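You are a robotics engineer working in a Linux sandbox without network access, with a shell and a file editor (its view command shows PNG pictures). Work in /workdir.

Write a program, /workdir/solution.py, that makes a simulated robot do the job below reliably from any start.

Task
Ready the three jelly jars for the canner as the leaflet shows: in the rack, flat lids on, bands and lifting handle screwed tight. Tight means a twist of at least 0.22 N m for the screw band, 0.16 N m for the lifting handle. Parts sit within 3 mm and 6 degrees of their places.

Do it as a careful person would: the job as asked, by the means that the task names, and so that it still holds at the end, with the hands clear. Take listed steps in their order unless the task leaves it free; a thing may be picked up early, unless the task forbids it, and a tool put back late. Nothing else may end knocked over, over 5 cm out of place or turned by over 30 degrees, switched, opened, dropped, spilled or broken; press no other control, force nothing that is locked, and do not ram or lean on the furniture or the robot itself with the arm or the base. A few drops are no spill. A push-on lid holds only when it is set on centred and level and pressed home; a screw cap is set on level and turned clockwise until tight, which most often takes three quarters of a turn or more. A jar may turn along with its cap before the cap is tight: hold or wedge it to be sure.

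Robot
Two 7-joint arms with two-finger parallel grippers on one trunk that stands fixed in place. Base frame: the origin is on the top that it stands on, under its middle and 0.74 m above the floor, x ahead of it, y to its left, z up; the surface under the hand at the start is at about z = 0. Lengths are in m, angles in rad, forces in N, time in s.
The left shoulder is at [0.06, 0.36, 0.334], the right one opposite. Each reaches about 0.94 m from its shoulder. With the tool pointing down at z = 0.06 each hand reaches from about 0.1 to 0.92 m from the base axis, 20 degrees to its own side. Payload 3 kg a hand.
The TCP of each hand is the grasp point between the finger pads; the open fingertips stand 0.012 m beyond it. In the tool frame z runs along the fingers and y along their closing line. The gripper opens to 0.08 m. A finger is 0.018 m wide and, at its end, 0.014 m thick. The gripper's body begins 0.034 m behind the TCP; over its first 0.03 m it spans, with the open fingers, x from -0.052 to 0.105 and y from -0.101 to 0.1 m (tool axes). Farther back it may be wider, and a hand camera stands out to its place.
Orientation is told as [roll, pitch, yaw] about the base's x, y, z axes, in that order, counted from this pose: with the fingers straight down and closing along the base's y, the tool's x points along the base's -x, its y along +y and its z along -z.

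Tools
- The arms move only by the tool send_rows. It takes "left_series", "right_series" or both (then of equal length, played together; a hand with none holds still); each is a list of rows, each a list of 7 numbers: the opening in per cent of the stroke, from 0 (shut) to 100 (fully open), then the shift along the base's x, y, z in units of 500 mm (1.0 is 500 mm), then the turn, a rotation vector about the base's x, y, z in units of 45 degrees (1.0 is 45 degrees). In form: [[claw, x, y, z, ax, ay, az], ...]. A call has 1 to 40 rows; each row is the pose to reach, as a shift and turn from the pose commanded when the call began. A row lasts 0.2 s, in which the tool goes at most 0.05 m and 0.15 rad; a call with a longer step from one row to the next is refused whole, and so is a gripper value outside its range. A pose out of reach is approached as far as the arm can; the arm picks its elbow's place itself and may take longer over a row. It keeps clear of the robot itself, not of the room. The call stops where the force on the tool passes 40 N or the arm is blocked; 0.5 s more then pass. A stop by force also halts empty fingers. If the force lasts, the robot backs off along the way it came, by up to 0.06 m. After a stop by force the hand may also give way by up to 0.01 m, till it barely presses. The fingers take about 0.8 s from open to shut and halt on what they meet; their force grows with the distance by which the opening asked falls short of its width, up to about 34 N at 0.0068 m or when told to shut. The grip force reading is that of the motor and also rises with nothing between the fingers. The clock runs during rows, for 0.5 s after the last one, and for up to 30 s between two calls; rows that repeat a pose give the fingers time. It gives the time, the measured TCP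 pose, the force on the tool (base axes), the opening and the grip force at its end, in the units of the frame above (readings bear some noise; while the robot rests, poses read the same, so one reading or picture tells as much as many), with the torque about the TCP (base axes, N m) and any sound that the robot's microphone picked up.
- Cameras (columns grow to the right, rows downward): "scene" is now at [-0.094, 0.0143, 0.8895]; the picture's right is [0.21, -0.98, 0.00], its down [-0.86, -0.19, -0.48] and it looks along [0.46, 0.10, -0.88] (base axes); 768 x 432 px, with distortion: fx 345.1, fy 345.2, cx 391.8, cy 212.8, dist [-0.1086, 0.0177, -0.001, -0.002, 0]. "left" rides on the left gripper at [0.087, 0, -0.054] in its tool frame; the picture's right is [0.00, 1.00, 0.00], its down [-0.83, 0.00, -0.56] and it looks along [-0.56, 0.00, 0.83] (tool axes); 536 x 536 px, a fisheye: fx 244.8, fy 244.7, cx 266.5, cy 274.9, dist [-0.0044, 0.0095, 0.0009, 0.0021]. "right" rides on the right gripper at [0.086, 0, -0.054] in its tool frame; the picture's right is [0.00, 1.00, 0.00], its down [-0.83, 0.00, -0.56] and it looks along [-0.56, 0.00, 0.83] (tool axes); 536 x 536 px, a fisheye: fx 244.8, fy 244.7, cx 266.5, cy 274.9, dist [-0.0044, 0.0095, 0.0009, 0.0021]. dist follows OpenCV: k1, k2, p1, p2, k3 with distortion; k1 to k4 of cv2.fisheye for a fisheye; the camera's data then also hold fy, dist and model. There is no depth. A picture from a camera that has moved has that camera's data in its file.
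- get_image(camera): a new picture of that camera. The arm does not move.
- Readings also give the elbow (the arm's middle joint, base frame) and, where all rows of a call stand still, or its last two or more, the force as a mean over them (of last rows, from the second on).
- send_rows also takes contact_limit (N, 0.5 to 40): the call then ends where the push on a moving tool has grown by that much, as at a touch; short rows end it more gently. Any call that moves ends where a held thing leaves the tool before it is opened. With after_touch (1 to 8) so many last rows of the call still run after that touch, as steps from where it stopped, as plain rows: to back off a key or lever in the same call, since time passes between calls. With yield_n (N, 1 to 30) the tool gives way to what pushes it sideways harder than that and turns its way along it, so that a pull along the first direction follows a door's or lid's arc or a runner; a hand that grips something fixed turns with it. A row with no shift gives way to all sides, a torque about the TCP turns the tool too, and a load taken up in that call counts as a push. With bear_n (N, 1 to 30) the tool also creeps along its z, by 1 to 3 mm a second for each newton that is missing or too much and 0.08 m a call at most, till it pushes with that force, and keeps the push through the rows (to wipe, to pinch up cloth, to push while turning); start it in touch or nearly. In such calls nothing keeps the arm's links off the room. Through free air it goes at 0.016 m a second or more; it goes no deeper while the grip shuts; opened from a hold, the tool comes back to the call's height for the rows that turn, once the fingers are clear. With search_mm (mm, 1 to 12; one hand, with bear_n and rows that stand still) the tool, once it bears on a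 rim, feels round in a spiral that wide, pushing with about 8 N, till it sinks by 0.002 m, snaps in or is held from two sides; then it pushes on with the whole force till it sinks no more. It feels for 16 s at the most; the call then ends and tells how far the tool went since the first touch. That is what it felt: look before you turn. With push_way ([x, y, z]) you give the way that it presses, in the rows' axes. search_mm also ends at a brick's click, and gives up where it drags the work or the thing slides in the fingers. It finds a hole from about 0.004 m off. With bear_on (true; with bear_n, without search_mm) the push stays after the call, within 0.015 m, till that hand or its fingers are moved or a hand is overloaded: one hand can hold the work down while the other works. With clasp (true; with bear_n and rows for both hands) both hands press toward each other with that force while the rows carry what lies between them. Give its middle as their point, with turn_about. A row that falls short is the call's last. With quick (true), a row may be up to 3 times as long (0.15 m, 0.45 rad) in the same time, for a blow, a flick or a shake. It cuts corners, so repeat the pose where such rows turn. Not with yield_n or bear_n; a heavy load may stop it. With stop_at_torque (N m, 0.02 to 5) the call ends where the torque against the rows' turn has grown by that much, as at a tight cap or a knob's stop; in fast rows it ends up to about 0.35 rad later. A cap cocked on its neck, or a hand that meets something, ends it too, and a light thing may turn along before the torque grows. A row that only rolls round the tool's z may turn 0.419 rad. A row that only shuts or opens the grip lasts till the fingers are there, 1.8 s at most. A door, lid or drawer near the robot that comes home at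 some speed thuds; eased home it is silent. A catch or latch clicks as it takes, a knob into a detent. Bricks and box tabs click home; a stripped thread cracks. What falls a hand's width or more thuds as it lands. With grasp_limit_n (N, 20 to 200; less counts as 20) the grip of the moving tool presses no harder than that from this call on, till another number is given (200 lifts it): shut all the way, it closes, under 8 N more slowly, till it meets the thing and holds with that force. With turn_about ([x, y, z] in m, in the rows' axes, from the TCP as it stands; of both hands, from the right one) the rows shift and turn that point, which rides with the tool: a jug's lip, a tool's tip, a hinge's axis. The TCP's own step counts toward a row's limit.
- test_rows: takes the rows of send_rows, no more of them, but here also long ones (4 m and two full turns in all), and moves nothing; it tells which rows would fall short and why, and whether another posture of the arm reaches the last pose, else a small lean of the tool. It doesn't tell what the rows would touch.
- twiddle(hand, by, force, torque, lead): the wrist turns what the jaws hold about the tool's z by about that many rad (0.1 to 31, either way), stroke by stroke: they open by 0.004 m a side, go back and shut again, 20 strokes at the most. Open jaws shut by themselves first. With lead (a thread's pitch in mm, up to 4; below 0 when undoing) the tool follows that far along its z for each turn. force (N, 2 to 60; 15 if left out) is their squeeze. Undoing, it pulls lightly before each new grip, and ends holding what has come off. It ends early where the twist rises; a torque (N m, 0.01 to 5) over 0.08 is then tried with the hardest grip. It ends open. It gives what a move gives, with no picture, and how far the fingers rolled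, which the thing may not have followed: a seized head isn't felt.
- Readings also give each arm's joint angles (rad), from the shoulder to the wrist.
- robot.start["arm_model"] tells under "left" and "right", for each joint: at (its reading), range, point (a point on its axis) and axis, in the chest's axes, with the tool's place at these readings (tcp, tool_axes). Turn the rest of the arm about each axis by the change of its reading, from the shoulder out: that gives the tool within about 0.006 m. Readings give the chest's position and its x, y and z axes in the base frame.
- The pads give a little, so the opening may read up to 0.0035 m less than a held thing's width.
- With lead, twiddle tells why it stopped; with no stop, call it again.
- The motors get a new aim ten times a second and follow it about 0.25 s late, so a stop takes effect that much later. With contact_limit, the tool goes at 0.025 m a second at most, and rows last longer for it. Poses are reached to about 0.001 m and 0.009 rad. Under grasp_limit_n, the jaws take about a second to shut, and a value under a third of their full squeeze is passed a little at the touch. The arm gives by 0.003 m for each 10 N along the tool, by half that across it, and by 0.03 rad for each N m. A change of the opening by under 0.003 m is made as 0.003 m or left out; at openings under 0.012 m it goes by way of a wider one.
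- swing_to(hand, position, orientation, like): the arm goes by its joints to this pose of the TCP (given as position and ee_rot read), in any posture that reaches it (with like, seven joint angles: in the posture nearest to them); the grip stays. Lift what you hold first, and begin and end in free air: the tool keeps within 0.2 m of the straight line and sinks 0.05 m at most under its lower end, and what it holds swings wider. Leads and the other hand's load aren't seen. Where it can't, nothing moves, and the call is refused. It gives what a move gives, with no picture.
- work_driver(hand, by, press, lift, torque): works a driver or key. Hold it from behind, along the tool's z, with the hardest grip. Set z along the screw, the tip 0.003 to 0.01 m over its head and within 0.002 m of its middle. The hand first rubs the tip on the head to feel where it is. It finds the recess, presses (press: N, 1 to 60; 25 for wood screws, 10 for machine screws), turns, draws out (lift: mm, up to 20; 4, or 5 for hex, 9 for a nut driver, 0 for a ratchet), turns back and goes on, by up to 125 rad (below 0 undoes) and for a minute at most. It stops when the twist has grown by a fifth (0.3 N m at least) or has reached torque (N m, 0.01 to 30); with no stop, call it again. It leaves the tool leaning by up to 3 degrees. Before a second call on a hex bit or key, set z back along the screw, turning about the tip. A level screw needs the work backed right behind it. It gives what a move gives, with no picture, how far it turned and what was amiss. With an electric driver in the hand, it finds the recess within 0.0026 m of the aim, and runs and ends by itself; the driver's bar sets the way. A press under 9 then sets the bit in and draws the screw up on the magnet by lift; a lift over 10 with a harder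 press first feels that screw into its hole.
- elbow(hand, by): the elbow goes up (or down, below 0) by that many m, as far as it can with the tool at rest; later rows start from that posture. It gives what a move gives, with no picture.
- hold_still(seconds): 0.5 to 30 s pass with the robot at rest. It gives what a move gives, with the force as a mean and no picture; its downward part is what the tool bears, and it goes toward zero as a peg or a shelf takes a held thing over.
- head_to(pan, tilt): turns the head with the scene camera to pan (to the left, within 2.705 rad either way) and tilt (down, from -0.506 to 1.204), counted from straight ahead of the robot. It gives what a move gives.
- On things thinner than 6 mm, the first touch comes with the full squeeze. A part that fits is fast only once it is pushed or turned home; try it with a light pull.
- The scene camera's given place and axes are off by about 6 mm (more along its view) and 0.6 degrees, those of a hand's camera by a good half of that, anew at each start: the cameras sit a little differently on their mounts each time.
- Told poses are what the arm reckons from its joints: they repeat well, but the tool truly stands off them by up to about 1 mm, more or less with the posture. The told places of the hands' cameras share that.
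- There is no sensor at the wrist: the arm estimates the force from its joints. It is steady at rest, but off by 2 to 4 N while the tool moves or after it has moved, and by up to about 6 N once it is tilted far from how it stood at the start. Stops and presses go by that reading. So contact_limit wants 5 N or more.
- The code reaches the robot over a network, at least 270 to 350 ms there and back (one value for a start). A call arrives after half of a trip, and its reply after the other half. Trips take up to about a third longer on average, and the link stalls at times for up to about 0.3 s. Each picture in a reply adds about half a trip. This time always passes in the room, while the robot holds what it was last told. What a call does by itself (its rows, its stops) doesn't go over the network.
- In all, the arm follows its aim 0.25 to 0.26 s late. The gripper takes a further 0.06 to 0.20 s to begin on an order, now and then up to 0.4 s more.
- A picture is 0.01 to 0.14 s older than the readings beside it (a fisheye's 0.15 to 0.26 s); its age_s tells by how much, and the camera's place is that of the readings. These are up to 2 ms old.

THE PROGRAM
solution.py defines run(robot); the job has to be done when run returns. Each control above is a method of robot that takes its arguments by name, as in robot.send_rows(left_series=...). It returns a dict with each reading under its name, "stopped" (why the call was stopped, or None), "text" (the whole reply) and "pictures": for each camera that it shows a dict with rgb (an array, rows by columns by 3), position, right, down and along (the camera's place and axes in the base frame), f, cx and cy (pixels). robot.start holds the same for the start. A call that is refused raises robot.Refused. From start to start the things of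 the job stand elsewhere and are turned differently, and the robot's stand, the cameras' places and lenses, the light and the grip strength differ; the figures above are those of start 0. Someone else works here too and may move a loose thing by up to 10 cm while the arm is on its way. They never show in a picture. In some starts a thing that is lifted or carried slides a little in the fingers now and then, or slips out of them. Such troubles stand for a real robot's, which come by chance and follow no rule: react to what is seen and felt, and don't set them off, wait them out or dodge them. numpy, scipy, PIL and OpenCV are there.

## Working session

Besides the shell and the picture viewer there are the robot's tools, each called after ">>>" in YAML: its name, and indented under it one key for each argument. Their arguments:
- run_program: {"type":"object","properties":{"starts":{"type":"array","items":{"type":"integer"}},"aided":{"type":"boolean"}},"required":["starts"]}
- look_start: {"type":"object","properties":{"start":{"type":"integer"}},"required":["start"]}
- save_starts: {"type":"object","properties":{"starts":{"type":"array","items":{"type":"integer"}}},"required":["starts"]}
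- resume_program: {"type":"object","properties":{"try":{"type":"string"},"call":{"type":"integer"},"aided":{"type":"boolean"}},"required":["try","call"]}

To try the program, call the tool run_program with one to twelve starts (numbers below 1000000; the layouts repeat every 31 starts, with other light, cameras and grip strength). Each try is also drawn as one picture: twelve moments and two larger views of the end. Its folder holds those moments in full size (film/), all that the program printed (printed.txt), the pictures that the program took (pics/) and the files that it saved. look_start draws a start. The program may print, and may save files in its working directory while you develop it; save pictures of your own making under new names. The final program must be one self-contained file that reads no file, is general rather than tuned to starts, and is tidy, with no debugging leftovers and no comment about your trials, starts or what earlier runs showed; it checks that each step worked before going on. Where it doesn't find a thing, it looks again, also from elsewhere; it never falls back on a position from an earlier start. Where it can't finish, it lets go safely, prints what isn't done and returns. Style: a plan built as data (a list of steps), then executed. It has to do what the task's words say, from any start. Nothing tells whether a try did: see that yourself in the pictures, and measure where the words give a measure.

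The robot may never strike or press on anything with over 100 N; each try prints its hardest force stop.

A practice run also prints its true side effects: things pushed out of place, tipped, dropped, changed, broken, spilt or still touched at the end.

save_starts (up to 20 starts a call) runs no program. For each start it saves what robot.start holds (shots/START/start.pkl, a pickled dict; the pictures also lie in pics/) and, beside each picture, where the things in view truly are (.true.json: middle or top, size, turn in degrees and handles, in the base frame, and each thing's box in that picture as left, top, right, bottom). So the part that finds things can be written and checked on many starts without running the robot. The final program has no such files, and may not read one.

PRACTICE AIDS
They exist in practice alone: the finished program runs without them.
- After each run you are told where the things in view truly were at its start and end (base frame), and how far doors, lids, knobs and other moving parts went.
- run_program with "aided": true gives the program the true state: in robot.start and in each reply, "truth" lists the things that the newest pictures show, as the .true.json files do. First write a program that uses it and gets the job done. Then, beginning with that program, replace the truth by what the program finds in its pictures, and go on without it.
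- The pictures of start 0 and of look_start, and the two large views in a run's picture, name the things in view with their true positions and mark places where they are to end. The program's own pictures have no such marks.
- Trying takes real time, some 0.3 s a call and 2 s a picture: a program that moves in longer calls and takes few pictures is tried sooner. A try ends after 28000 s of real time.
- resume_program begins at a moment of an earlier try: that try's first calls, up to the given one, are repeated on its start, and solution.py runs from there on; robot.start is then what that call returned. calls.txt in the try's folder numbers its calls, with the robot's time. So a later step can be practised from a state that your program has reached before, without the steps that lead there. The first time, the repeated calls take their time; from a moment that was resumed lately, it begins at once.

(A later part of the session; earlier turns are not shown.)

```bash
cd /workdir; cat dev/src/60_job.py
```

```text
# --------------------------------------------------------------------------- the work

def way_to_grasp(goals):
    """The tool's way to a grasp and up with the thing; the camera looks from the second pose."""
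    above = lifted(backed(goals, 0.07), hand_points(STROKE)[0])
    return [above, backed(goals, 0.07), backed(goals, 0.04), backed(goals, 0.02), goals,
            shifted(goals, 0.03 * Z), shifted(goals, 0.08 * Z)]


def way_to_release(points):
    """The tool's way down with a load and off again; the camera looks from the first pose."""
    return lambda goals: [lifted(shifted(goals, 0.06 * Z), points), shifted(goals, 0.03 * Z), goals,
                          backed(goals, 0.04), shifted(backed(goals, 0.04), 0.03 * Z)]


class Job:
    """The skills that the plan's steps use."""

    def __init__(self, robot):
        self.robot = robot
        self.failures = (Trouble, robot.Refused, ValueError, IndexError, cv2.error)
        self.world = World(View(robot.start["pictures"]["scene"]))
        self.hands = left, right = Hand(robot, "left", self.world), Hand(robot, "right", self.world)
        left.other, right.other = right, left
        self.hand = left
        self.overviews = []
        self.doubt = None
        self.chance, self.variety = np.random.default_rng(0), 0.0

    def use(self, hand):
        hand.other.park()
        self.hand = hand
        return hand

    def vary(self, costs):
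        """After a failure, other choices get their turn."""
        return costs + self.variety * self.chance.random(np.shape(costs))

    # ---- looking round

    def calibrate(self, hand):
        """Finds how the hand's camera sits on its mount, by the holes of the empty rack."""
        out, views = np.sign(hand.chain.shoulder[1]), []
        middle = spot_rack([View(self.robot.get_image(camera="scene")["pictures"]["scene"])])[0]
        for heading, distance, lean, aside in ((-1.8, 0.25, 0.26, 0.0), (-0.6, 0.34, 0.5, 0.07), (0.0, 0.27, 0.0, 0.0),
                                               (1.1, 0.25, 0.26, 0.0)):
            views += hand.look_from(middle + aside * out * Y, distance, self.vary(heading) * out, lean, 0.4)
        found = calibrate(views, hand.mount, middle)
        if found is None:
            raise Trouble(f"the {hand.side} camera does not see the rack's holes")
        hand.mount, self.world.rack = found
        hand.felt, hand.calibrated = np.median([view.felt for view in views], 0), True

    def overview(self, middle, distance):
        """Pictures of a point from three sides, by the hand on whose side it lies."""
        out = 1.0 if middle[1] > 0.5 * self.world.rack[1, 3] else -1.0
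        hand, turn, views = self.use(self.hands[out < 0.0]), self.vary(0.0), []
        for heading in out * (turn + np.array([0.0, -1.6, -3.1])):
            views += (hand.look_from(middle * (1.0, 1.0, 0.0), distance, heading, 0.15)
                      or hand.look_from(np.array([0.36, 0.8 * middle[1], 0.0]), 0.38, heading, 0.15))
        if len(views) < 2:
            raise Trouble("there is no place to look from")
        return views

    def survey(self):
        """Looks over the whole table."""
        world, views = self.world, {}
        for hand in self.hands:
            if not hand.calibrated:
                self.calibrate(self.use(hand))
            out = np.sign(hand.chain.shoulder[1])
            middle = np.array([0.35, world.rack[1, 3] + 0.23 * out, 0.0])
            views[hand] = middle, self.overview(middle, 0.4)
        self.overviews = [view for _, some in views.values() for view in some]
        if world.leaflet is None:
            world.measure_table(self.overviews)
        if not world.measure_fixtures(self.overviews):
            raise Trouble("the boards or the leaflet do not show")
        for middle, some in views.values():
            world.search(some, middle, 0.31)

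    def look_again(self, middle):
        """Looks closely round a point where something went otherwise than planned."""
        views = self.overview(np.array([np.clip(middle[0], 0.26, 0.48), middle[1], 0.0]), 0.3)
        if np.linalg.norm(middle - self.world.rack[:3, 3]) < 0.25:
            self.world.review_rack(views)
        self.world.search(views, middle * (1.0, 1.0, 0.0), 0.22)

    # ---- planning

    def plan_release(self, hand, kind, grip, seats, costs, without):
        """The best Move that brings a thing, held in that way, to one of the seats."""
        opening = kind.width(inverse(grip)) + 0.013
        points = np.vstack([hand_points(opening)[0], carry(grip, kind.points())])
        return hand.plan(seats @ inverse(grip), self.vary(costs), way_to_release(points), opening, without)

    def plan_placing(self, hand, thing, grip, place):
        """The best Move to a place. Over the stud, the wrist leaves the other side free for the other hand's camera."""
        seats = frame(self.world.seat(thing.kind, place)) @ spin(Z, circle(24))
        across = (seats @ inverse(grip))[:, 1, 2] * np.sign(hand.chain.shoulder[1]) * (place == STUD)
        costs = np.where(across < 0.4, 8.0 * np.maximum(across, 0.0), np.inf)
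        return self.plan_release(hand, thing.kind, grip, seats, costs, [thing] + self.world.stack(place))

    def plan_setting_down(self, hand, thing, grip):
        """The best Move that leaves a thing on bare felt, upright if it can stand."""
        kind, (spots, room) = thing.kind, self.world.free_spots(self.overviews, [thing])
        leans = np.array([side * lean for lean in kind.rests for side in (-1.0, 1.0)])
        rests = spin(Y, np.radians(leans))
        rests = shifted(rests, -kind.lowest(rests)[:, None] * Z)
        drop = np.maximum(0.003 - carry(rests @ inverse(grip), hand_points(STROKE)[0])[..., 2].min(-1), 0.0)
        rests, leans = shifted(rests, drop[:, None] * Z)[drop < 0.006], np.abs(leans[drop < 0.006]) - min(kind.rests)
        far = np.linalg.norm((spots - thing.middle)[:, :2], axis=1)
        across = np.maximum(-spots[:, 1] * np.sign(hand.chain.shoulder[1]), 0.0)
        spot_costs = 4.0 * far + 8.0 * across + 40.0 * (0.12 - room) + 10.0 * np.abs(spots[:, 0] - 0.38)
        if not len(spots) or not len(rests):
            return None
        best = [np.argmin(np.linalg.norm(spots - spot, axis=1)) for spot in peaks(-spot_costs, spots, 20, 0.06)]
        seats = frame(spots[best])[:, None, None] @ spin(Z, circle(12))[:, None] @ rests
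        costs = np.broadcast_to(spot_costs[best, None, None] + 0.1 * leans, seats.shape[:3])
        return self.plan_release(hand, kind, grip, seats.reshape(-1, 4, 4), costs.ravel(), [thing])

    def plan_grasp(self, thing, place):
        """The best Move to a grasp with which the thing can go to its place or, with none given, to a free spot."""
        kind, stance = thing.kind, facing(thing.pose, np.cross(Z, thing.pose[:3, 2]))
        grips, costs = kind.holds(place is None)
        widths = np.array([kind.width(grip) for grip in grips])
        goals = (stance @ spin(Z, circle(24)))[None] @ grips[:, None]
        tilt = np.pi - tilt_of(goals)
        costs = self.vary(costs[:, None] + 1.5 * tilt ** 2 + 3.0 * np.abs(goals[..., 2, 1]))
        costs[(tilt > 1.15) | (np.abs(goals[..., 2, 1]) > 0.5)] = np.inf
        ease = costs.copy()
        for width in np.unique(widths):
            usable = np.isfinite(costs) & (widths == width)[:, None]
            ease[usable] += self.hand.tightness(goals[usable], width + 0.011, [thing])
        found = []
        for k in np.argsort(ease.min(1))[:np.isfinite(ease.min(1)).sum()]:
            if len(found) >= 4 and ease[k].min() > ease.min() + 0.5 or len(found) >= 10:
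                break
            for hand in self.hands:
                onward = (self.plan_setting_down(hand, thing, inverse(grips[k])) if place is None
                          else self.plan_placing(hand, thing, inverse(grips[k]), place))
                for room, extra in ((0.02, 0.0), (0.011, 1.5)) if onward else ():
                    move = hand.plan(goals[k], costs[k] + extra, way_to_grasp, widths[k] + room, [thing])
                    if move:
                        found.append(move._replace(cost=move.cost + onward.cost, grip=inverse(grips[k])))
                        log("     option", hand.side, describe(inverse(grips[k])), "open %.3f cost %.1f + %.1f" % (move.opening, move.cost, onward.cost))  # dev
        return min(found, key=lambda move: move.cost, default=None)

    # ---- taking and putting

    def approach(self, move):
        """Brings the open hand to where it sees the thing before its fingers."""
        hand = self.use(move.hand)
        hand.set_fingers(move.opening)
        if not hand.travel(move.q):
            raise Trouble(f"the {hand.side} arm has no clear way")
        if np.linalg.norm(twist(hand.pose, move.way[1])[0]) > 0.005:
            hand.glide(move.way[1])
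        return hand

    def take(self, thing, move):
        """Grasps a thing and lifts it. Tells False if a closer look shows that the grasp has no room."""
        kind, before = thing.kind, thing.pose
        self.doubt = thing.middle
        hand = self.approach(move)
        self.world.refine(thing, hand.look())
        goal = facing(thing.pose, before[:3, 1]) @ inverse(before) @ move.way[4]
        if not np.isfinite(hand.tightness(goal[None], move.opening, [thing], slack=0.0005)[0]):
            hand.rise()
            return False
        hand.glide(backed(goal, 0.055))
        hand.reach(goal)
        hand.shut_on(kind, inverse(move.grip))
        hand.held, hand.held_width = thing, hand.width
        hand.grip = shifted(move.grip, (inverse(hand.pose) @ goal)[:3, 3] * (1.0, 0.0, 1.0))
        self.world.things.remove(thing)
        hand.rise(0.03)
        return True

    def hover(self, hand, move):
        """Carries the held thing to above its goal and sees how it sits in the fingers. Gives the view."""
        if move is None or not hand.travel(move.q):
            raise Trouble(f"the {hand.side} arm has no way to put the {hand.held.kind.name} down")
        view = hand.look()
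        hand.follow_slip(view)
        return hand.past_load(view)

    def set_down(self, hand):
        """Leaves the held thing on a free spot."""
        thing = hand.held
        for _ in range(2):
            move, before = self.plan_setting_down(hand, thing, hand.grip), hand.grip
            self.hover(hand, move)
            if np.linalg.norm(before - hand.grip) < 0.1:
                break
        goal = shifted(move.way[2], -thing.kind.lowest(move.way[2] @ hand.grip) * Z)
        self.doubt = goal[:3, 3]
        hand.glide(shifted(goal, 0.012 * Z), 0.02)
        hand.bear(9.0, 0.012)
        thing.pose = hand.pose @ hand.grip
        self.world.things.append(thing)
        hand.let_go()
        hand.rise()

    def sight(self, hand):
        """Has the other hand see how the held handle hangs over the rack; tells whether it showed.
        Each picture is set right by the rack's rim, so that the camera's own errors drop out."""
        world, kind = self.world, hand.held.kind
        hiders = hand.chain.solids(hand.q) + world.standing()
        views = hand.other.look_at_other(hiders)
        hand.other.park()
        sides = [unit((view.eye - world.rack[:3, 3]) * (1.0, 1.0, 0.0)) for view in views]
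        if max((np.cross(a, b)[2] for a in sides for b in sides), default=0.0) < 0.45 or not world.locate_rack(views):
            return False
        for view in views:
            rim = fit([view], RACK, world.rack, (0.004, 0.003, 0.002, 0.0015), sliding, hiders)[0]
            log("     rim", (rim - world.rack)[:2, 3] * 1000, view.eye)  # dev
            view.pose = shifted(view.pose, (world.rack - rim)[:3, 3])
        pose, score = best_fit(views, kind, hand.slips(np.linspace(-20.0, 20.0, 9)), hiders=hiders)
        log("     sighted", describe(inverse(hand.pose) @ pose @ inverse(hand.grip) @ frame(axes=TOOL_DOWN)), "tip moved", (carry(pose, [-0.06 * Z]) - carry(hand.pose @ hand.grip, [-0.06 * Z]))[0] * 1000, "%.2f" % score)  # dev
        check("handle sighted", pose)  # dev
        if score > kind.least_fit:
            hand.grip = inverse(hand.pose) @ pose
        return score > kind.least_fit

    def aim(self, hand, place):
        """From above its place, the tool's pose that puts the held thing level onto it."""
        thing, world, found = hand.held, self.world, False
        for _ in range(4):
            view = self.hover(hand, self.plan_placing(hand, thing, hand.grip, place))
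            if place == STUD:
                if not self.sight(hand):
                    hand.refused.append(hand.q)
                    continue
            elif not (world.locate_place([view], place) or found):
                views = hand.look_from(world.rack[:3, 3], 0.3, 0.0, 0.15, 1.6)
                found = bool(views) and world.locate_place(views, place)
                if not found:
                    raise Trouble(f"the place for the {thing.kind.name} does not show")
                continue
            now = hand.pose @ hand.grip
            goal = frame(world.seat(thing.kind, place)) @ inverse(along(now[:3, 3], now[:3, 2])) @ hand.pose
            shift, turn = twist(hand.pose, goal)
            if (np.linalg.norm(shift[:2]) < 0.02 and np.linalg.norm(turn) < 0.2
                    and np.isfinite(hand.tightness(goal[None], hand.width + 0.012, world.stack(place), 0.001)[0])):
                return goal
        raise Trouble(f"the {thing.kind.name} cannot be lined up with its place")

    def seat(self, hand, place):
        """Lowers the held thing into its place, feeling for it if it comes to rest too high."""
        kind = hand.held.kind
        for aside in kind.asides:
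            goal = self.aim(hand, place)
            for peck in kind.pecks:
                above = shifted(goal, kind.way_in * Z + aside * np.cross(goal[:3, 1], Z) + peck)
                hand.line_up(above, carry(hand.grip, [kind.bottom * Z])[0])
                check(kind.name + " over its place", hand.pose @ hand.grip)  # dev
                hand.sink(kind.way_in)
                if kind.search and hand.pose[2, 3] > goal[2, 3] + 0.003:
                    log("     high before search", hand.pose[2, 3] - goal[2, 3])  # dev
                    hand.bear(10.0, kind.way_in, search_mm=kind.search)
                high = hand.pose[2, 3] - goal[2, 3]
                log("     high", high)  # dev
                if kind.leeway[0] < high < kind.leeway[1]:
                    return
                hand.glide(shifted(hand.pose, (kind.way_in - high) * Z), 0.015, 0.01)
                if high < 0.0:
                    break
            hand.rise(0.04)
        raise Trouble(f"the {kind.name} does not go down into its place")

    def fetch(self, kind, place):
        """Picks up a thing of that kind. Gives the hand, or None if something had to be set down elsewhere first."""
        world = self.world
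        if not world.loose(kind):
            self.survey()
        blockers = world.in_the_way(kind, place)
        things = sorted(world.loose(kind), key=lambda thing: self.vary(
            tilt_of(thing.pose) + np.linalg.norm(thing.middle - world.rack[:3, 3])))
        if not things:
            raise Trouble(f"no {kind.name} shows on the table")
        choices = [(thing, goal) for goal in (place, None) for thing in things]
        for thing, goal in [(thing, goal) for thing, goal in choices if thing in blockers or not blockers] + [
                (thing, None) for thing in blockers]:
            for _ in range(3):
                log("PLAN", kind.name, thing.middle, "tilt %.0f" % np.degrees(tilt_of(thing.pose)), goal)  # dev
                move = self.plan_grasp(thing, goal)
                if move is None:
                    break
                if self.take(thing, move):
                    if goal is not None:
                        return move.hand
                    self.set_down(move.hand)
                    return None
        self.doubt = (blockers or things)[0].middle
        raise Trouble(f"there is no room to grasp a {kind.name}")

    def put(self, kind, place):
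        """Step: a thing of that kind goes to its place, and is seen to sit there."""
        hand = next((hand for hand in self.hands if hand.held), None) or self.fetch(kind, place)
        if hand is None:
            return
        thing, self.doubt = hand.held, self.world.rack[:3, 3]
        self.world.turned[place], self.world.tight[place] = 0.0, False
        self.seat(hand, place)
        thing.pose = frame((*(hand.pose @ hand.grip)[:2, 3], kind.seat))
        self.world.things.append(thing)
        hand.let_go()
        hand.rise(0.02)
        thing.place = place
        if not self.world.still_placed(thing, [hand.look()]):
            thing.place = None
            raise Trouble(f"the {kind.name} does not sit in its place")
        self.doubt = None

    # ---- screwing

    def screwing_moves(self, hand, thing):
        """Moves to a grasp from above with the wrist wound back; the elbow swings in a stroke and needs room too."""
        kind, without = thing.kind, self.world.stack(thing.place)
        goals = frame(thing.middle) @ spin(Z, circle(48)) @ kind.from_above
        opening, solids = kind.width(kind.from_above) + 0.014, hand.surroundings(without)
        if not np.isfinite(hand.tightness(goals, opening, without, 0.002)).all():
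            return
        halfway = (hand.chain.low[6] + hand.chain.high[6]) / 2.0 + np.linspace(-0.06, 0.06, 13)
        for cost, k, q in hand.rank(goals, self.vary(np.zeros(len(goals))), solids, halfway)[:4]:
            back, ahead = (hand.rolled(q, goals[k], sense, solids) for sense in (-1.0, 1.0))
            stroke = np.array(back[::-1] + [q] + ahead)
            way = way_to_grasp(spin(Z, ROLL_STEP * len(back), thing.middle) @ goals[k])
            above = hand.follow(stroke[0], way[2::-1], solids)
            if len(above) == 3 and len(stroke) > 8:
                cost += 2.0 * ROLL_STEP * (27 - len(stroke)) + 60.0 * max(0.05 - hand.arm_gap(stroke, solids).min(), 0.0)
                log("     screwing", hand.side, len(stroke), "%.1f" % cost, hand.arm_gap(stroke, solids).min(), stroke[0].round(2), stroke[-1].round(2))  # dev
                yield Move(cost, hand, way, above[-1], opening)

    def close_on(self, hand, thing):
        """Takes hold of a placed band or handle from above."""
        kind = thing.kind
        goal = facing(shifted(kind.from_above, thing.middle), hand.pose[:3, 1])
        if hand.pose[2, 3] > goal[2, 3] + 0.03:
            hand.glide(backed(goal, 0.025))
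        hand.reach(goal)
        hand.shut_on(kind, kind.from_above)

    def release(self, hand, thing):
        """Eases off and opens. The rack has followed the hand."""
        world = self.world
        hand.press(0.0)
        world.move_rack(shifted(world.rack, (hand.pose[:3, 3] - thing.middle) * (1.0, 1.0, 0.0)))
        thing.pose[2, 3] = world.height(thing.kind, thing.place)
        hand.set_fingers(thing.kind.width(thing.kind.from_above) + 0.014)

    def room_to_screw(self, hand, thing, sense, least):
        """How far the hand can turn on. It grips anew if that is too little, or if the pads have slid down."""
        slid = self.world.height(thing.kind, thing.place) + thing.kind.thread.grip - hand.pose[2, 3]
        if hand.room_to_roll(sense) < least or slid > 0.004:
            self.release(hand, thing)
            hand.roll(-sense * hand.room_to_roll(-sense), 0.4)
            self.close_on(hand, thing)
        room = hand.room_to_roll(sense)
        if room < least:
            raise Trouble(f"there is no room to turn the {thing.kind.name}")
        return room

    def run_along(self, hand, thing, by):
        """One quick stroke under a light press. Tells whether the thing went up or down as its thread should take it."""
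        world, place, sense = self.world, thing.place, np.sign(by)
        room = self.room_to_screw(hand, thing, sense, min(abs(by) + 1.0, 1.4))
        hand.bear(12.0)
        height, due = hand.pose[2, 3], world.height(thing.kind, place)
        world.turned[place] += hand.roll(sense * min(room, abs(by)), 0.35, bear_n=12.0, stop_at_torque=0.35)
        check_turn(hand, world.turned[place])  # dev
        due -= world.height(thing.kind, place)
        return due < 0.002 or height - hand.pose[2, 3] > 0.4 * due

    def bear_down_and_turn(self, hand, thing, by, **options):
        """A slow turn under a press that keeps the jar or the rack from turning along. Tells whether it was stopped."""
        for share in (1.08, 1.03, 0.98):
            self.room_to_screw(hand, thing, 1.0, by)
            force = min(thing.kind.thread.press, share * hand.squeeze)
            hand.press(force)
            if hand.push > force - 4.0:
                break
        self.world.turned[thing.place] += hand.roll(-0.03, 0.05) + hand.roll(by, 0.05, **options)
        check_turn(hand, self.world.turned[thing.place])  # dev
        return bool(hand.stopped)

    def screw_down(self, hand, thing):
        """Runs the thread down and turns on till the twist has stopped the hand twice running, then a little more.
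        Gives what is amiss, if anything."""
        turned, place, thread = self.world.turned, thing.place, thing.kind.thread
        for _ in range(16):
            if turned[place] < thread.turn - 0.3:
                follows = self.run_along(hand, thing, thread.turn - 0.2 - turned[place])
                if not follows or hand.stopped and turned[place] < thread.turn - 1.0 and all(
                        self.bear_down_and_turn(hand, thing, 0.3, stop_at_torque=0.2) for _ in range(3)):
                    self.turn_back(hand, thing)
                    return "bound before it was home"
        for _ in range(8):
            if all(self.bear_down_and_turn(hand, thing, 0.3, stop_at_torque=0.2) for _ in range(2)):
                if not self.bear_down_and_turn(hand, thing, thread.beyond + max(thread.turn - turned[place], 0.0)):
                    return None
        return "does not come tight"

    def turn_back(self, hand, thing):
        """Undoes a thread till it sits loose and level again."""
        turned, place = self.world.turned, thing.place
        for _ in range(8):
            if turned[place] > -0.5:
                self.run_along(hand, thing, -1.0 - turned[place])
        turned[place] = 0.0

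    def tighten(self, kind, place):
        """Step: the band or handle is screwed tight, and is seen to sit in its place."""
        world, thing = self.world, self.world.placed(kind, place)
        self.doubt = thing.middle
        moves = [move for hand in self.hands for move in self.screwing_moves(hand, thing)]
        if not moves:
            raise Trouble(f"there is no room to turn the {kind.name}")
        hand = self.approach(min(moves, key=lambda move: move.cost + 2.0 * (move.hand is not self.hand)))
        if not world.still_placed(thing, [hand.look()]):
            raise Trouble(f"the {kind.name} does not sit in its place")
        self.close_on(hand, thing)
        amiss = self.screw_down(hand, thing)
        self.release(hand, thing)
        hand.rise(0.07)
        if amiss:
            raise Trouble(f"the {kind.name} {amiss}")
        world.tight[place] = True
        if not world.still_placed(thing, [hand.look()]):
            raise Trouble(f"the {kind.name} does not show in its place")
        self.doubt = None

    # ---- carrying out the plan

    def is_done(self, step):
        thing = self.world.placed(step.kind, step.place)
        return thing is not None and (self.world.tight[step.place] or step.action is not Job.tighten)

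    def clear_hand(self):
        """After a failure: the hand gets clear of things, and sets down what it still holds."""
        hand = self.use(self.hand)
        if not hand.held:
            if hand.opening == 0.0 and hand.width > 0.008:
                hand.set_fingers(min(hand.width + 0.014, STROKE))
            if carry(hand.pose, hand.outline())[:, 2].min() < 0.14:
                hand.glide(backed(hand.pose, 0.04), 0.02, 0.03)
        hand.rise(0.01)
        if hand.held:
            self.set_down(hand)

    def next_step(self, plan):
        """The first step that is not done, after looking at whatever is in doubt; None if all is seen to be done."""
        if self.world.leaflet is None:
            self.survey()
        if self.doubt is not None:
            self.clear_hand()
            self.look_again(self.doubt)
            self.doubt = None
        if all(map(self.is_done, plan)):
            self.world.review_rack(self.overview(self.world.rack[:3, 3], 0.3))
        return next((step for step in plan if not self.is_done(step)), None)

    def carry_out(self, plan):
        """Works through the plan. Gives the steps that are not done."""
        for hand in self.hands:
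            hand.rise(max(0.37 - hand.pose[2, 3], 0.0))
            hand.rest = hand.q
        attempts = 0
        while attempts < MOST_ATTEMPTS and max(hand.clock for hand in self.hands) < MOST_SECONDS:
            attempts += 1
            try:
                step = self.next_step(plan)
                if step is None:
                    break
                log("STEP", step.words)  # dev
                step.action(self, step.kind, step.place)
                if self.is_done(step):
                    attempts, self.variety = 0, 0.0
            except self.failures as trouble:
                print("Trying again:", trouble)
                log("TROUBLE", trouble, "" if isinstance(trouble, Trouble) else __import__("traceback").format_exc())  # dev
                self.variety = 0.4 * attempts
        for finish in (self.clear_hand, self.hand.park, self.hand.other.park):
            try:
                finish()
            except self.failures as trouble:
                print("While clearing the hands:", trouble)
        return [step for step in plan if not self.is_done(step)]


# --------------------------------------------------------------------------- the plan

Step = namedtuple("Step", "action kind place words")

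MOST_ATTEMPTS, MOST_SECONDS = 7, 2400.0
MOST_SECONDS = 1400.0  # dev
PLAN = (
    [Step(Job.put, JAR, cup, f"jar {cup + 1} into the rack") for cup in range(3)]
    + [Step(Job.put, LID, cup, f"flat lid onto jar {cup + 1}") for cup in range(3)]
    + [step for cup in range(3) for step in (Step(Job.put, BAND, cup, f"screw band onto jar {cup + 1}"),
                                             Step(Job.tighten, BAND, cup, f"screw band of jar {cup + 1} tight"))]
    + [Step(Job.put, HANDLE, STUD, "lifting handle onto the stud"),
       Step(Job.tighten, HANDLE, STUD, "lifting handle tight")]
)


def run(robot):
    robot = Spy(robot)  # dev
    undone = Job(robot).carry_out(PLAN)
    print("Not done: " + "; ".join(step.words for step in undone) if undone else "The jars are ready for the canner.")
```

```bash
cd /workdir; cat dev/src/40_world.py; cat dev/src/devlog.py
```

```text
# --------------------------------------------------------------------------- what stands on the table

TABLE = block((-1.0, -2.0, -1.0), (2.0, 2.0, 0.0))
TRAVEL_FLOOR = block((-1.0, -2.0, -1.0), (2.0, 2.0, CARRY_HEIGHT - 0.005))
MAST = capsule(np.zeros(3), np.array([-0.1, 0.0, 0.9]), 0.06)
TRUNK = swollen([MAST], 0.1)
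STUD = 3


class Trouble(Exception):
    """A step did not work out as planned."""


class Thing:
    """One jar, lid, band or handle; place is its cup, or the stud, once it is there."""

    def __init__(self, kind, pose, views, score):
        self.kind, self.pose, self.views, self.score = kind, pose, views, score
        self.place = None

    @property
    def middle(self):
        return self.pose[:3, 3]


class World:
    """Everything that the pictures have shown so far."""

    def __init__(self, scene):
        self.rack = frame(spot_rack([scene])[0])
        self.far = self.left = 0.0
        self.measure_table([scene])
        self.boards, self.leaflet, self.pedestals = {}, None, []
        self.things = []
        self.turned, self.tight = [0.0] * (STUD + 1), [False] * (STUD + 1)

    def measure_table(self, views):
        self.far = table_edge(views, self.rack, X, self.rack[0, 3] + 0.34)
        self.left = table_edge(views, self.rack, Y, max(self.rack[1, 3] + 0.4, 0.5))

    def measure_fixtures(self, views):
        """Finds the boards and the leaflet; tells whether all of them showed."""
        low, high = (0.05, self.rack[1, 3] - 0.6), (self.far, self.left)
        boards = {board: board.find(views, low, high) for board in (JAR_BOARD, LID_BOARD)}
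        leaflet, score = LEAFLET.find(views, self.rack)
        log("fixtures", [(p[:2, 3], s) for p, s in boards.values()], leaflet[:2, 3], score)  # dev
        if min(score, *(found[1] for found in boards.values())) < 0.25:
            return False
        self.boards, self.leaflet = {board: found[0] for board, found in boards.items()}, leaflet
        return True

    def room(self):
        """The walls at the table's far and left edges, with the window sill and the breaker box."""
        far, left = self.far, self.left
        return [MAST, block((far, -2.0, 0.0), (far + 1.0, 2.0, 2.0)),
                block((far - 0.05, -2.0, 0.2), (far + 1.0, left - 0.7, 2.0)),
                block((-1.0, left, 0.0), (2.0, left + 1.0, 2.0)),
                block((far - 0.58, left - 0.085, 0.47), (far - 0.24, left + 1.0, 2.0)),
                block((far - 0.56, left - 0.115, 0.65), (far - 0.49, left + 1.0, 0.82))]

    def ground(self):
        return [TABLE] + [board.solids(pose)[0] for board, pose in self.boards.items()]

    def standing(self, without=()):
        """What stands on the table; until that is known, the room that it may take up."""
        if self.leaflet is None:
            return [block((0.1, -2.0, 0.0), (2.0, 2.0, 0.125)), block((self.rack[0, 3] + 0.2, -2.0, 0.0), (2.0, 2.0, 0.27))]
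        solids = RACK.solids(self.rack) + LEAFLET.solids(self.leaflet) + self.pedestals
        solids += [solid for board, pose in self.boards.items() for solid in board.solids(pose)[1:]]
        return solids + [solid for thing in self.things if thing not in without for solid in thing.kind.solids(thing.pose)]

    def solids(self, without=()):
        return self.ground() + self.room() + self.standing(without)

    # ---- the rack and what is in it

    def placed(self, kind, place):
        return next((thing for thing in self.things if thing.kind is kind and thing.place == place), None)

    def loose(self, kind):
        return [thing for thing in self.things if thing.kind is kind and thing.place is None]

    def stack(self, place):
        return [thing for kind in KINDS for thing in [self.placed(kind, place)] if thing]

    def seat(self, kind, place):
        """Where a thing's middle belongs as it is put in place."""
        below = [thing for thing in self.stack(place) if KINDS.index(thing.kind) < KINDS.index(kind)]
        spot = below[-1].middle if below else carry(self.rack, np.vstack([CUPS, np.zeros(3)]))[place]
        return np.array([*spot[:2], kind.seat])

    def height(self, kind, place):
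        """How high a placed thing's middle is, by how far it has been screwed down."""
        thread = kind.thread
        return np.interp(self.turned[place], (0.0, thread.turn), (kind.seat, thread.home)) if thread else kind.seat

    def move_rack(self, pose):
        for thing in self.things:
            if thing.place is not None:
                thing.pose = pose @ inverse(self.rack) @ thing.pose
        self.rack = pose

    def cup_colours(self, views, racks, cup):
        """How much of a cup's mouth shows jelly, and how much a lid, for each pose of the rack."""
        return [seen(views, name, carry(racks, CUPS[cup] + ring(0.015, height, 16))).mean(-1)
                for name, height in (("jelly", 0.0545), ("gold", 0.064))]

    def locate_rack(self, views):
        """Finds the rack again by its rim, and its turn by what its cups hold; tells whether it shows."""
        before = self.rack
        for wide in (False, True):
            if wide:
                middle = spot_rack(views, before[:3, 3] - 0.24, before[:3, 3] + 0.24)[0]
                self.move_rack(frame(middle, before[:3, :3]))
            pose, score = fit(views, RACK, self.rack, motions=sliding, hiders=self.standing())
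            log("     rack rim", (pose[:2, 3] - before[:2, 3]) * 1000, score)  # dev
            if score > 0.4:
                break
        else:
            self.move_rack(before)
            return False
        turns = np.radians(np.arange(-60.0, 60.0, 1.0))
        poses, score = pose @ spin(Z, turns), -0.7 * np.abs(turns)
        for cup in range(3):
            if self.placed(JAR, cup):
                score += np.maximum(*self.cup_colours(views, poses, cup))
            else:
                light = [seen(views, "light", carry(poses, (HOLES[cup][:, None] + ring(radius, 0.0, 4)).reshape(-1, 3)))
                         for radius in (0.0015, 0.0055)]
                score += np.clip(3.0 * (light[1] - light[0]) * (np.minimum(*light) > 0.0), -1.0, 1.0).mean(-1)
        log("     rack turn", np.degrees(turns[np.argmax(score)]), score.max())  # dev
        pose = poses[np.argmax(score)]
        empty = [cup for cup in range(3) if not self.placed(JAR, cup)]
        self.move_rack(fit_holes(views, pose, empty) if empty else pose)
        check("rack", self.rack)  # dev
        return True

    def hiders_of(self, thing):
        """What may hide part of a placed thing."""
        own = [other for other in self.stack(thing.place) if KINDS.index(other.kind) <= KINDS.index(thing.kind)]
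        return RACK.solids(self.rack)[2:] + [
            solid for other in self.things if other not in own for solid in other.kind.solids(other.pose)]

    def locate_stack(self, views, cup):
        """Finds the top of what stands in a cup exactly; tells whether it is there."""
        stack = self.stack(cup)
        top, look = stack[-1], LOOK_IN_PLACE[stack[-1].kind]
        pose, score = slide_onto(views, look, top.pose, self.hiders_of(top))
        log("     stack", cup, top.kind.name, (pose[:2, 3] - top.middle[:2]) * 1000, score)  # dev
        check(top.kind.name, pose)  # dev
        if score < 0.8 * look.least_fit:
            return False
        for thing in stack:
            thing.pose = frame((*pose[:2, 3], thing.middle[2]))
        return True

    def locate_place(self, views, place):
        """Finds an empty cup, the stud, or the top of what stands in a cup; tells whether the views show it."""
        if not self.stack(place):
            return self.locate_rack(views)
        return self.locate_stack(views, place) or self.locate_rack(views) and self.locate_stack(views, place)

    def still_placed(self, thing, views):
        """Whether the views show a placed thing sitting level on what is under it; its place is made exact."""
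        kind, look, hiders = thing.kind, LOOK_IN_PLACE[thing.kind], self.hiders_of(thing)
        level, score = slide_onto(views, look, thing.pose, hiders)
        tipped, tipped_score = fit(views, look, level, (0.004, 0.003, 0.002, 0.0015), tipping, hiders)
        off = level[:2, 3] - self.seat(kind, thing.place)[:2]
        log("     placed?", kind.name, "off", off * 1000, "moved", (level[:2, 3] - thing.middle[:2]) * 1000, "score %.2f tipped %.2f tilt %.1f" % (score, tipped_score, np.degrees(tilt_of(tipped))))  # dev
        check(kind.name, level)  # dev
        askew = tilt_of(tipped) > np.radians(5.5) and tipped_score > score + 0.12
        if askew or score < 0.8 * look.least_fit or np.linalg.norm(off) > kind.play:
            return False
        for each in self.stack(thing.place) if kind is BAND else [thing]:
            each.pose = frame((*level[:2, 3], each.middle[2]))
        return True

    def review_rack(self, views):
        """Whatever no longer shows in its place is no longer counted as being there."""
        if not self.locate_rack(views):
            raise Trouble("the rack does not show")
        for cup in range(3):
            jelly, gold = self.cup_colours(views, self.rack, cup)
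            log("     cup", cup, jelly, gold)  # dev
            for thing in self.stack(cup)[::-1]:
                shows = {JAR: jelly + gold > 0.3, LID: gold > 0.5 * jelly + 0.15}.get(thing.kind, True)
                if shows and (self.locate_stack(views, cup) or thing.kind is not BAND):
                    break
                self.things.remove(thing)
        for handle in self.stack(STUD):
            if not self.still_placed(handle, views):
                self.things.remove(handle)

    def in_the_way(self, kind, place):
        """The loose things that lie on a place or close by it."""
        column = self.seat(kind, place) + np.linspace(kind.bottom, 0.1, 12)[:, None] * Z
        return [thing for thing in self.things if thing.place is None
                and clearance(column, thing.kind.solids(thing.pose)) < kind.parts[0][0] + 0.006]

    def adopt(self, thing, views):
        """Counts a thing as placed if it sits level where one of its kind belongs next."""
        kind, pose = thing.kind, thing.pose
        for place in [STUD] if kind is HANDLE else range(3):
            off = thing.middle - self.seat(kind, place)
            if len(self.stack(place)) == KINDS.index(kind) % STUD and np.linalg.norm(off) < 0.015 and tilt_of(pose) < 0.3:
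                thing.place, thing.pose = place, frame((*pose[:2, 3], self.height(kind, place)))
                if self.still_placed(thing, views):
                    return
                thing.place, thing.pose = None, pose

    # ---- loose things

    def refine(self, thing, view):
        """Makes a loose thing's pose exact by a close view."""
        kind, views = thing.kind, thing.views[-4:] + [view]
        hiders = self.hiders() + [
            solid for other in self.things if other is not thing for solid in other.kind.solids(other.pose)]
        near = slide_onto([view], kind, thing.pose, hiders)[0]
        pose = kind.settle(views, best_fit(views, kind, [thing.pose, near], hiders=hiders)[0], hiders)
        exact, score = fit([view], kind, pose, (0.003, 0.002, 0.0015), sliding, hiders)
        log("     near", kind.name, (near[:2, 3] - thing.middle[:2]) * 1000, (pose[:3, 3] - thing.middle) * 1000, (exact - pose)[:2, 3] * 1000, "%.2f" % score)  # dev
        if score < 0.75 * kind.least_fit or np.linalg.norm(exact - pose) > 0.003:
            raise Trouble(f"the {kind.name} is not where it was seen")
        thing.pose, thing.views = exact, views
        check(kind.name, thing.pose)  # dev

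    def hiders(self):
        return LEAFLET.solids(self.leaflet) + [solid for board, pose in self.boards.items() for solid in board.solids(pose)]

    def unmoved(self, thing, views):
        pose, score = fit(views, thing.kind, thing.pose, (0.005, 0.003, 0.002), sliding, self.hiders())
        return score > thing.kind.least_fit and np.linalg.norm(pose[:3, 3] - thing.middle) < 0.003

    def search(self, views, middle, radius):
        """Brings what is known of the loose things round a point up to date; one at that point is measured anew."""
        area, hiders = Area(middle, radius, self.leaflet, self.rack), self.hiders()
        old = [thing for thing in self.things if thing.place is None and area.holds(thing.middle[None])[0]
               and not (np.linalg.norm((thing.middle - middle)[:2]) > 0.03 and self.unmoved(thing, views))]
        self.things = [thing for thing in self.things if thing not in old]
        for kind in KINDS:
            guesses = kind.guesses(views, area) + [[thing.pose] for thing in old if thing.kind is kind]
            for pose, score in sorted((kind.fit(views, poses, hiders=hiders) for poses in guesses), key=lambda f: -f[1]):
                rivals = [thing for thing in self.things if thing.kind is kind]
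                apart = min((np.linalg.norm(thing.middle - pose[:3, 3]) for thing in rivals), default=1.0)
                log("   found", kind.name, pose[:3, 3], "tilt %.0f" % np.degrees(tilt_of(pose)), "%.2f" % score, "apart %.3f" % apart)  # dev
                if score < kind.least_fit or apart < 0.025:
                    continue
                pose = kind.settle(views, pose, hiders)
                if clearance(carry(pose, kind.points()), LEAFLET.solids(self.leaflet) + [TABLE]) < -0.007:
                    continue
                if len(rivals) == kind.count:
                    weakest = min(rivals, key=lambda thing: thing.score + (thing.place is not None))
                    if weakest.place is not None or score < weakest.score + 0.03:
                        continue
                    self.things.remove(weakest)
                thing = Thing(kind, pose, views, score)
                self.things.append(thing)
                self.adopt(thing, views)
                check(kind.name, thing.pose)  # dev
        for lid in self.loose(LID):
            if abs(lid.middle[2] + LID.bottom - PEDESTAL_TOP) < 1e-4 and clearance(lid.middle[None], self.pedestals) > 0.01:
                self.pedestals.append(Solid(frame(lid.middle * (1.0, 1.0, 0.0)), (0.017, PEDESTAL_TOP - 0.001)))

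    def free_spots(self, views, without=()):
        """Points of bare felt, each with the room that it has round it."""
        spots = grid(np.arange(0.16, 0.56, 0.035), self.rack[1, 3] + np.arange(-0.49, 0.5, 0.035), (0.0,))
        bare = seen(views, "felt", spots[:, None] + np.vstack([ring(0.02, 0.0, 6), ring(0.045, 0.0, 12)])).mean(-1)
        room = clearance(spots[:, None] + 0.008 * Z, self.solids(without)[1:], most=0.12)
        return spots[(bare > 0.85) & (room > 0.05)], room[(bare > 0.85) & (room > 0.05)]


import time, pickle, os
np.set_printoptions(precision=4, suppress=True, linewidth=220)
_LOG = []; _T = {'truth': None, 'n': 0, 'clock': 0.0}
def log(*a):
    if not _LOG: _LOG.append(open('log.txt', 'w', buffering=1) if '/runs/' in os.getcwd() else open('/tmp/log.txt', 'w', buffering=1))
    print(*[np.round(x, 4 if np.abs(x).max() < 1 else 1) if isinstance(x, (np.ndarray, np.floating)) and np.size(x) and np.size(x) != 7 else x for x in a], file=_LOG[0])
def log_reply(side, r):
    extra = [l[:260] for l in r["text"].split("\n") if not l.startswith(("left", "right", "chest", "head", "clock"))] if _T['n'] else ''
    log("  #%d" % _T['n'], side[0], r["clock"], r[side + "_position"], r[side + "_ee_rot"], "F", r[side + "_force"], "Tz", r[side + "_ft_torque"][2], "w", r[side + "_grip_width"], r[side + "_grip_force"], "q", np.round(r[side + "_joint angles"], 2).tolist(), extra or "")
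def describe(g):
    a = g[:3, 2]
    return "(%.1f %.1f %.1f p%.1f r%.1f)" % (*(1000 * g[:3, 3]), np.degrees(np.arctan2(a[0], -a[2])), np.degrees(np.arcsin(a[1])))
def nearest(name, p):
    T = [t for t in _T['truth'] or [] if t['name'].endswith(name.split()[0]) and 'centre' in t]
    return min(T, key=lambda t: np.linalg.norm(np.array(t['centre']) - p)) if T else None
def check(name, pose, tool=None):
    t = nearest(name, pose[:3, 3])
    if t:
        e = 1000 * (pose[:3, 3] - t['centre']) * ((1, 1, 0) if name == 'rack' else 1)
        if tool is not None: e = e @ tool[:3, :3]
        log("       ERR", name, np.round(e, 1), "tilt %.1f true %s" % (np.degrees(tilt_of(pose)), t['tilt']), t['centre'], t['yaw'])
def check_turn(hand, turned):
    p = hand.pose[:3, 3]
    log("     turned %.2f" % turned, [(n, t['centre'], t['yaw'], t['tilt']) for n in (('band', 'jar', 'rack') if p[2] < 0.1 else ('handle', 'rack')) for t in [nearest(n, p)] if t])
def keep_picture(hand, picture):
    with open('views.pkl' if '/runs/' in os.getcwd() else '/tmp/views.pkl', 'ab') as f:
        pickle.dump(dict(n=_T['n'], side=hand.side, tool=hand.pose, mount=hand.mount, width=hand.width, felt=hand.felt, truth=_T['truth'],
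                         held=hand.held and hand.held.kind.name, grip=hand.grip, pic={k: v for k, v in picture.items() if k != 'rgb'}), f)
    log("  #%d picture" % _T['n'], hand.side)
class Spy:
    def __init__(s, robot): s.robot, s.start, s.Refused = robot, robot.start, robot.Refused; _T['truth'] = robot.start.get('truth')
    def __getattr__(s, name):
        def call(**k):
            r = getattr(s.robot, name)(**k); _T['n'] += 1
            if r.get('clock', 0) > 1700 or _T['n'] > 1500: raise SystemExit('budget')
            if r.get('truth'): _T['truth'] = r['truth']
            return r
        return call
```

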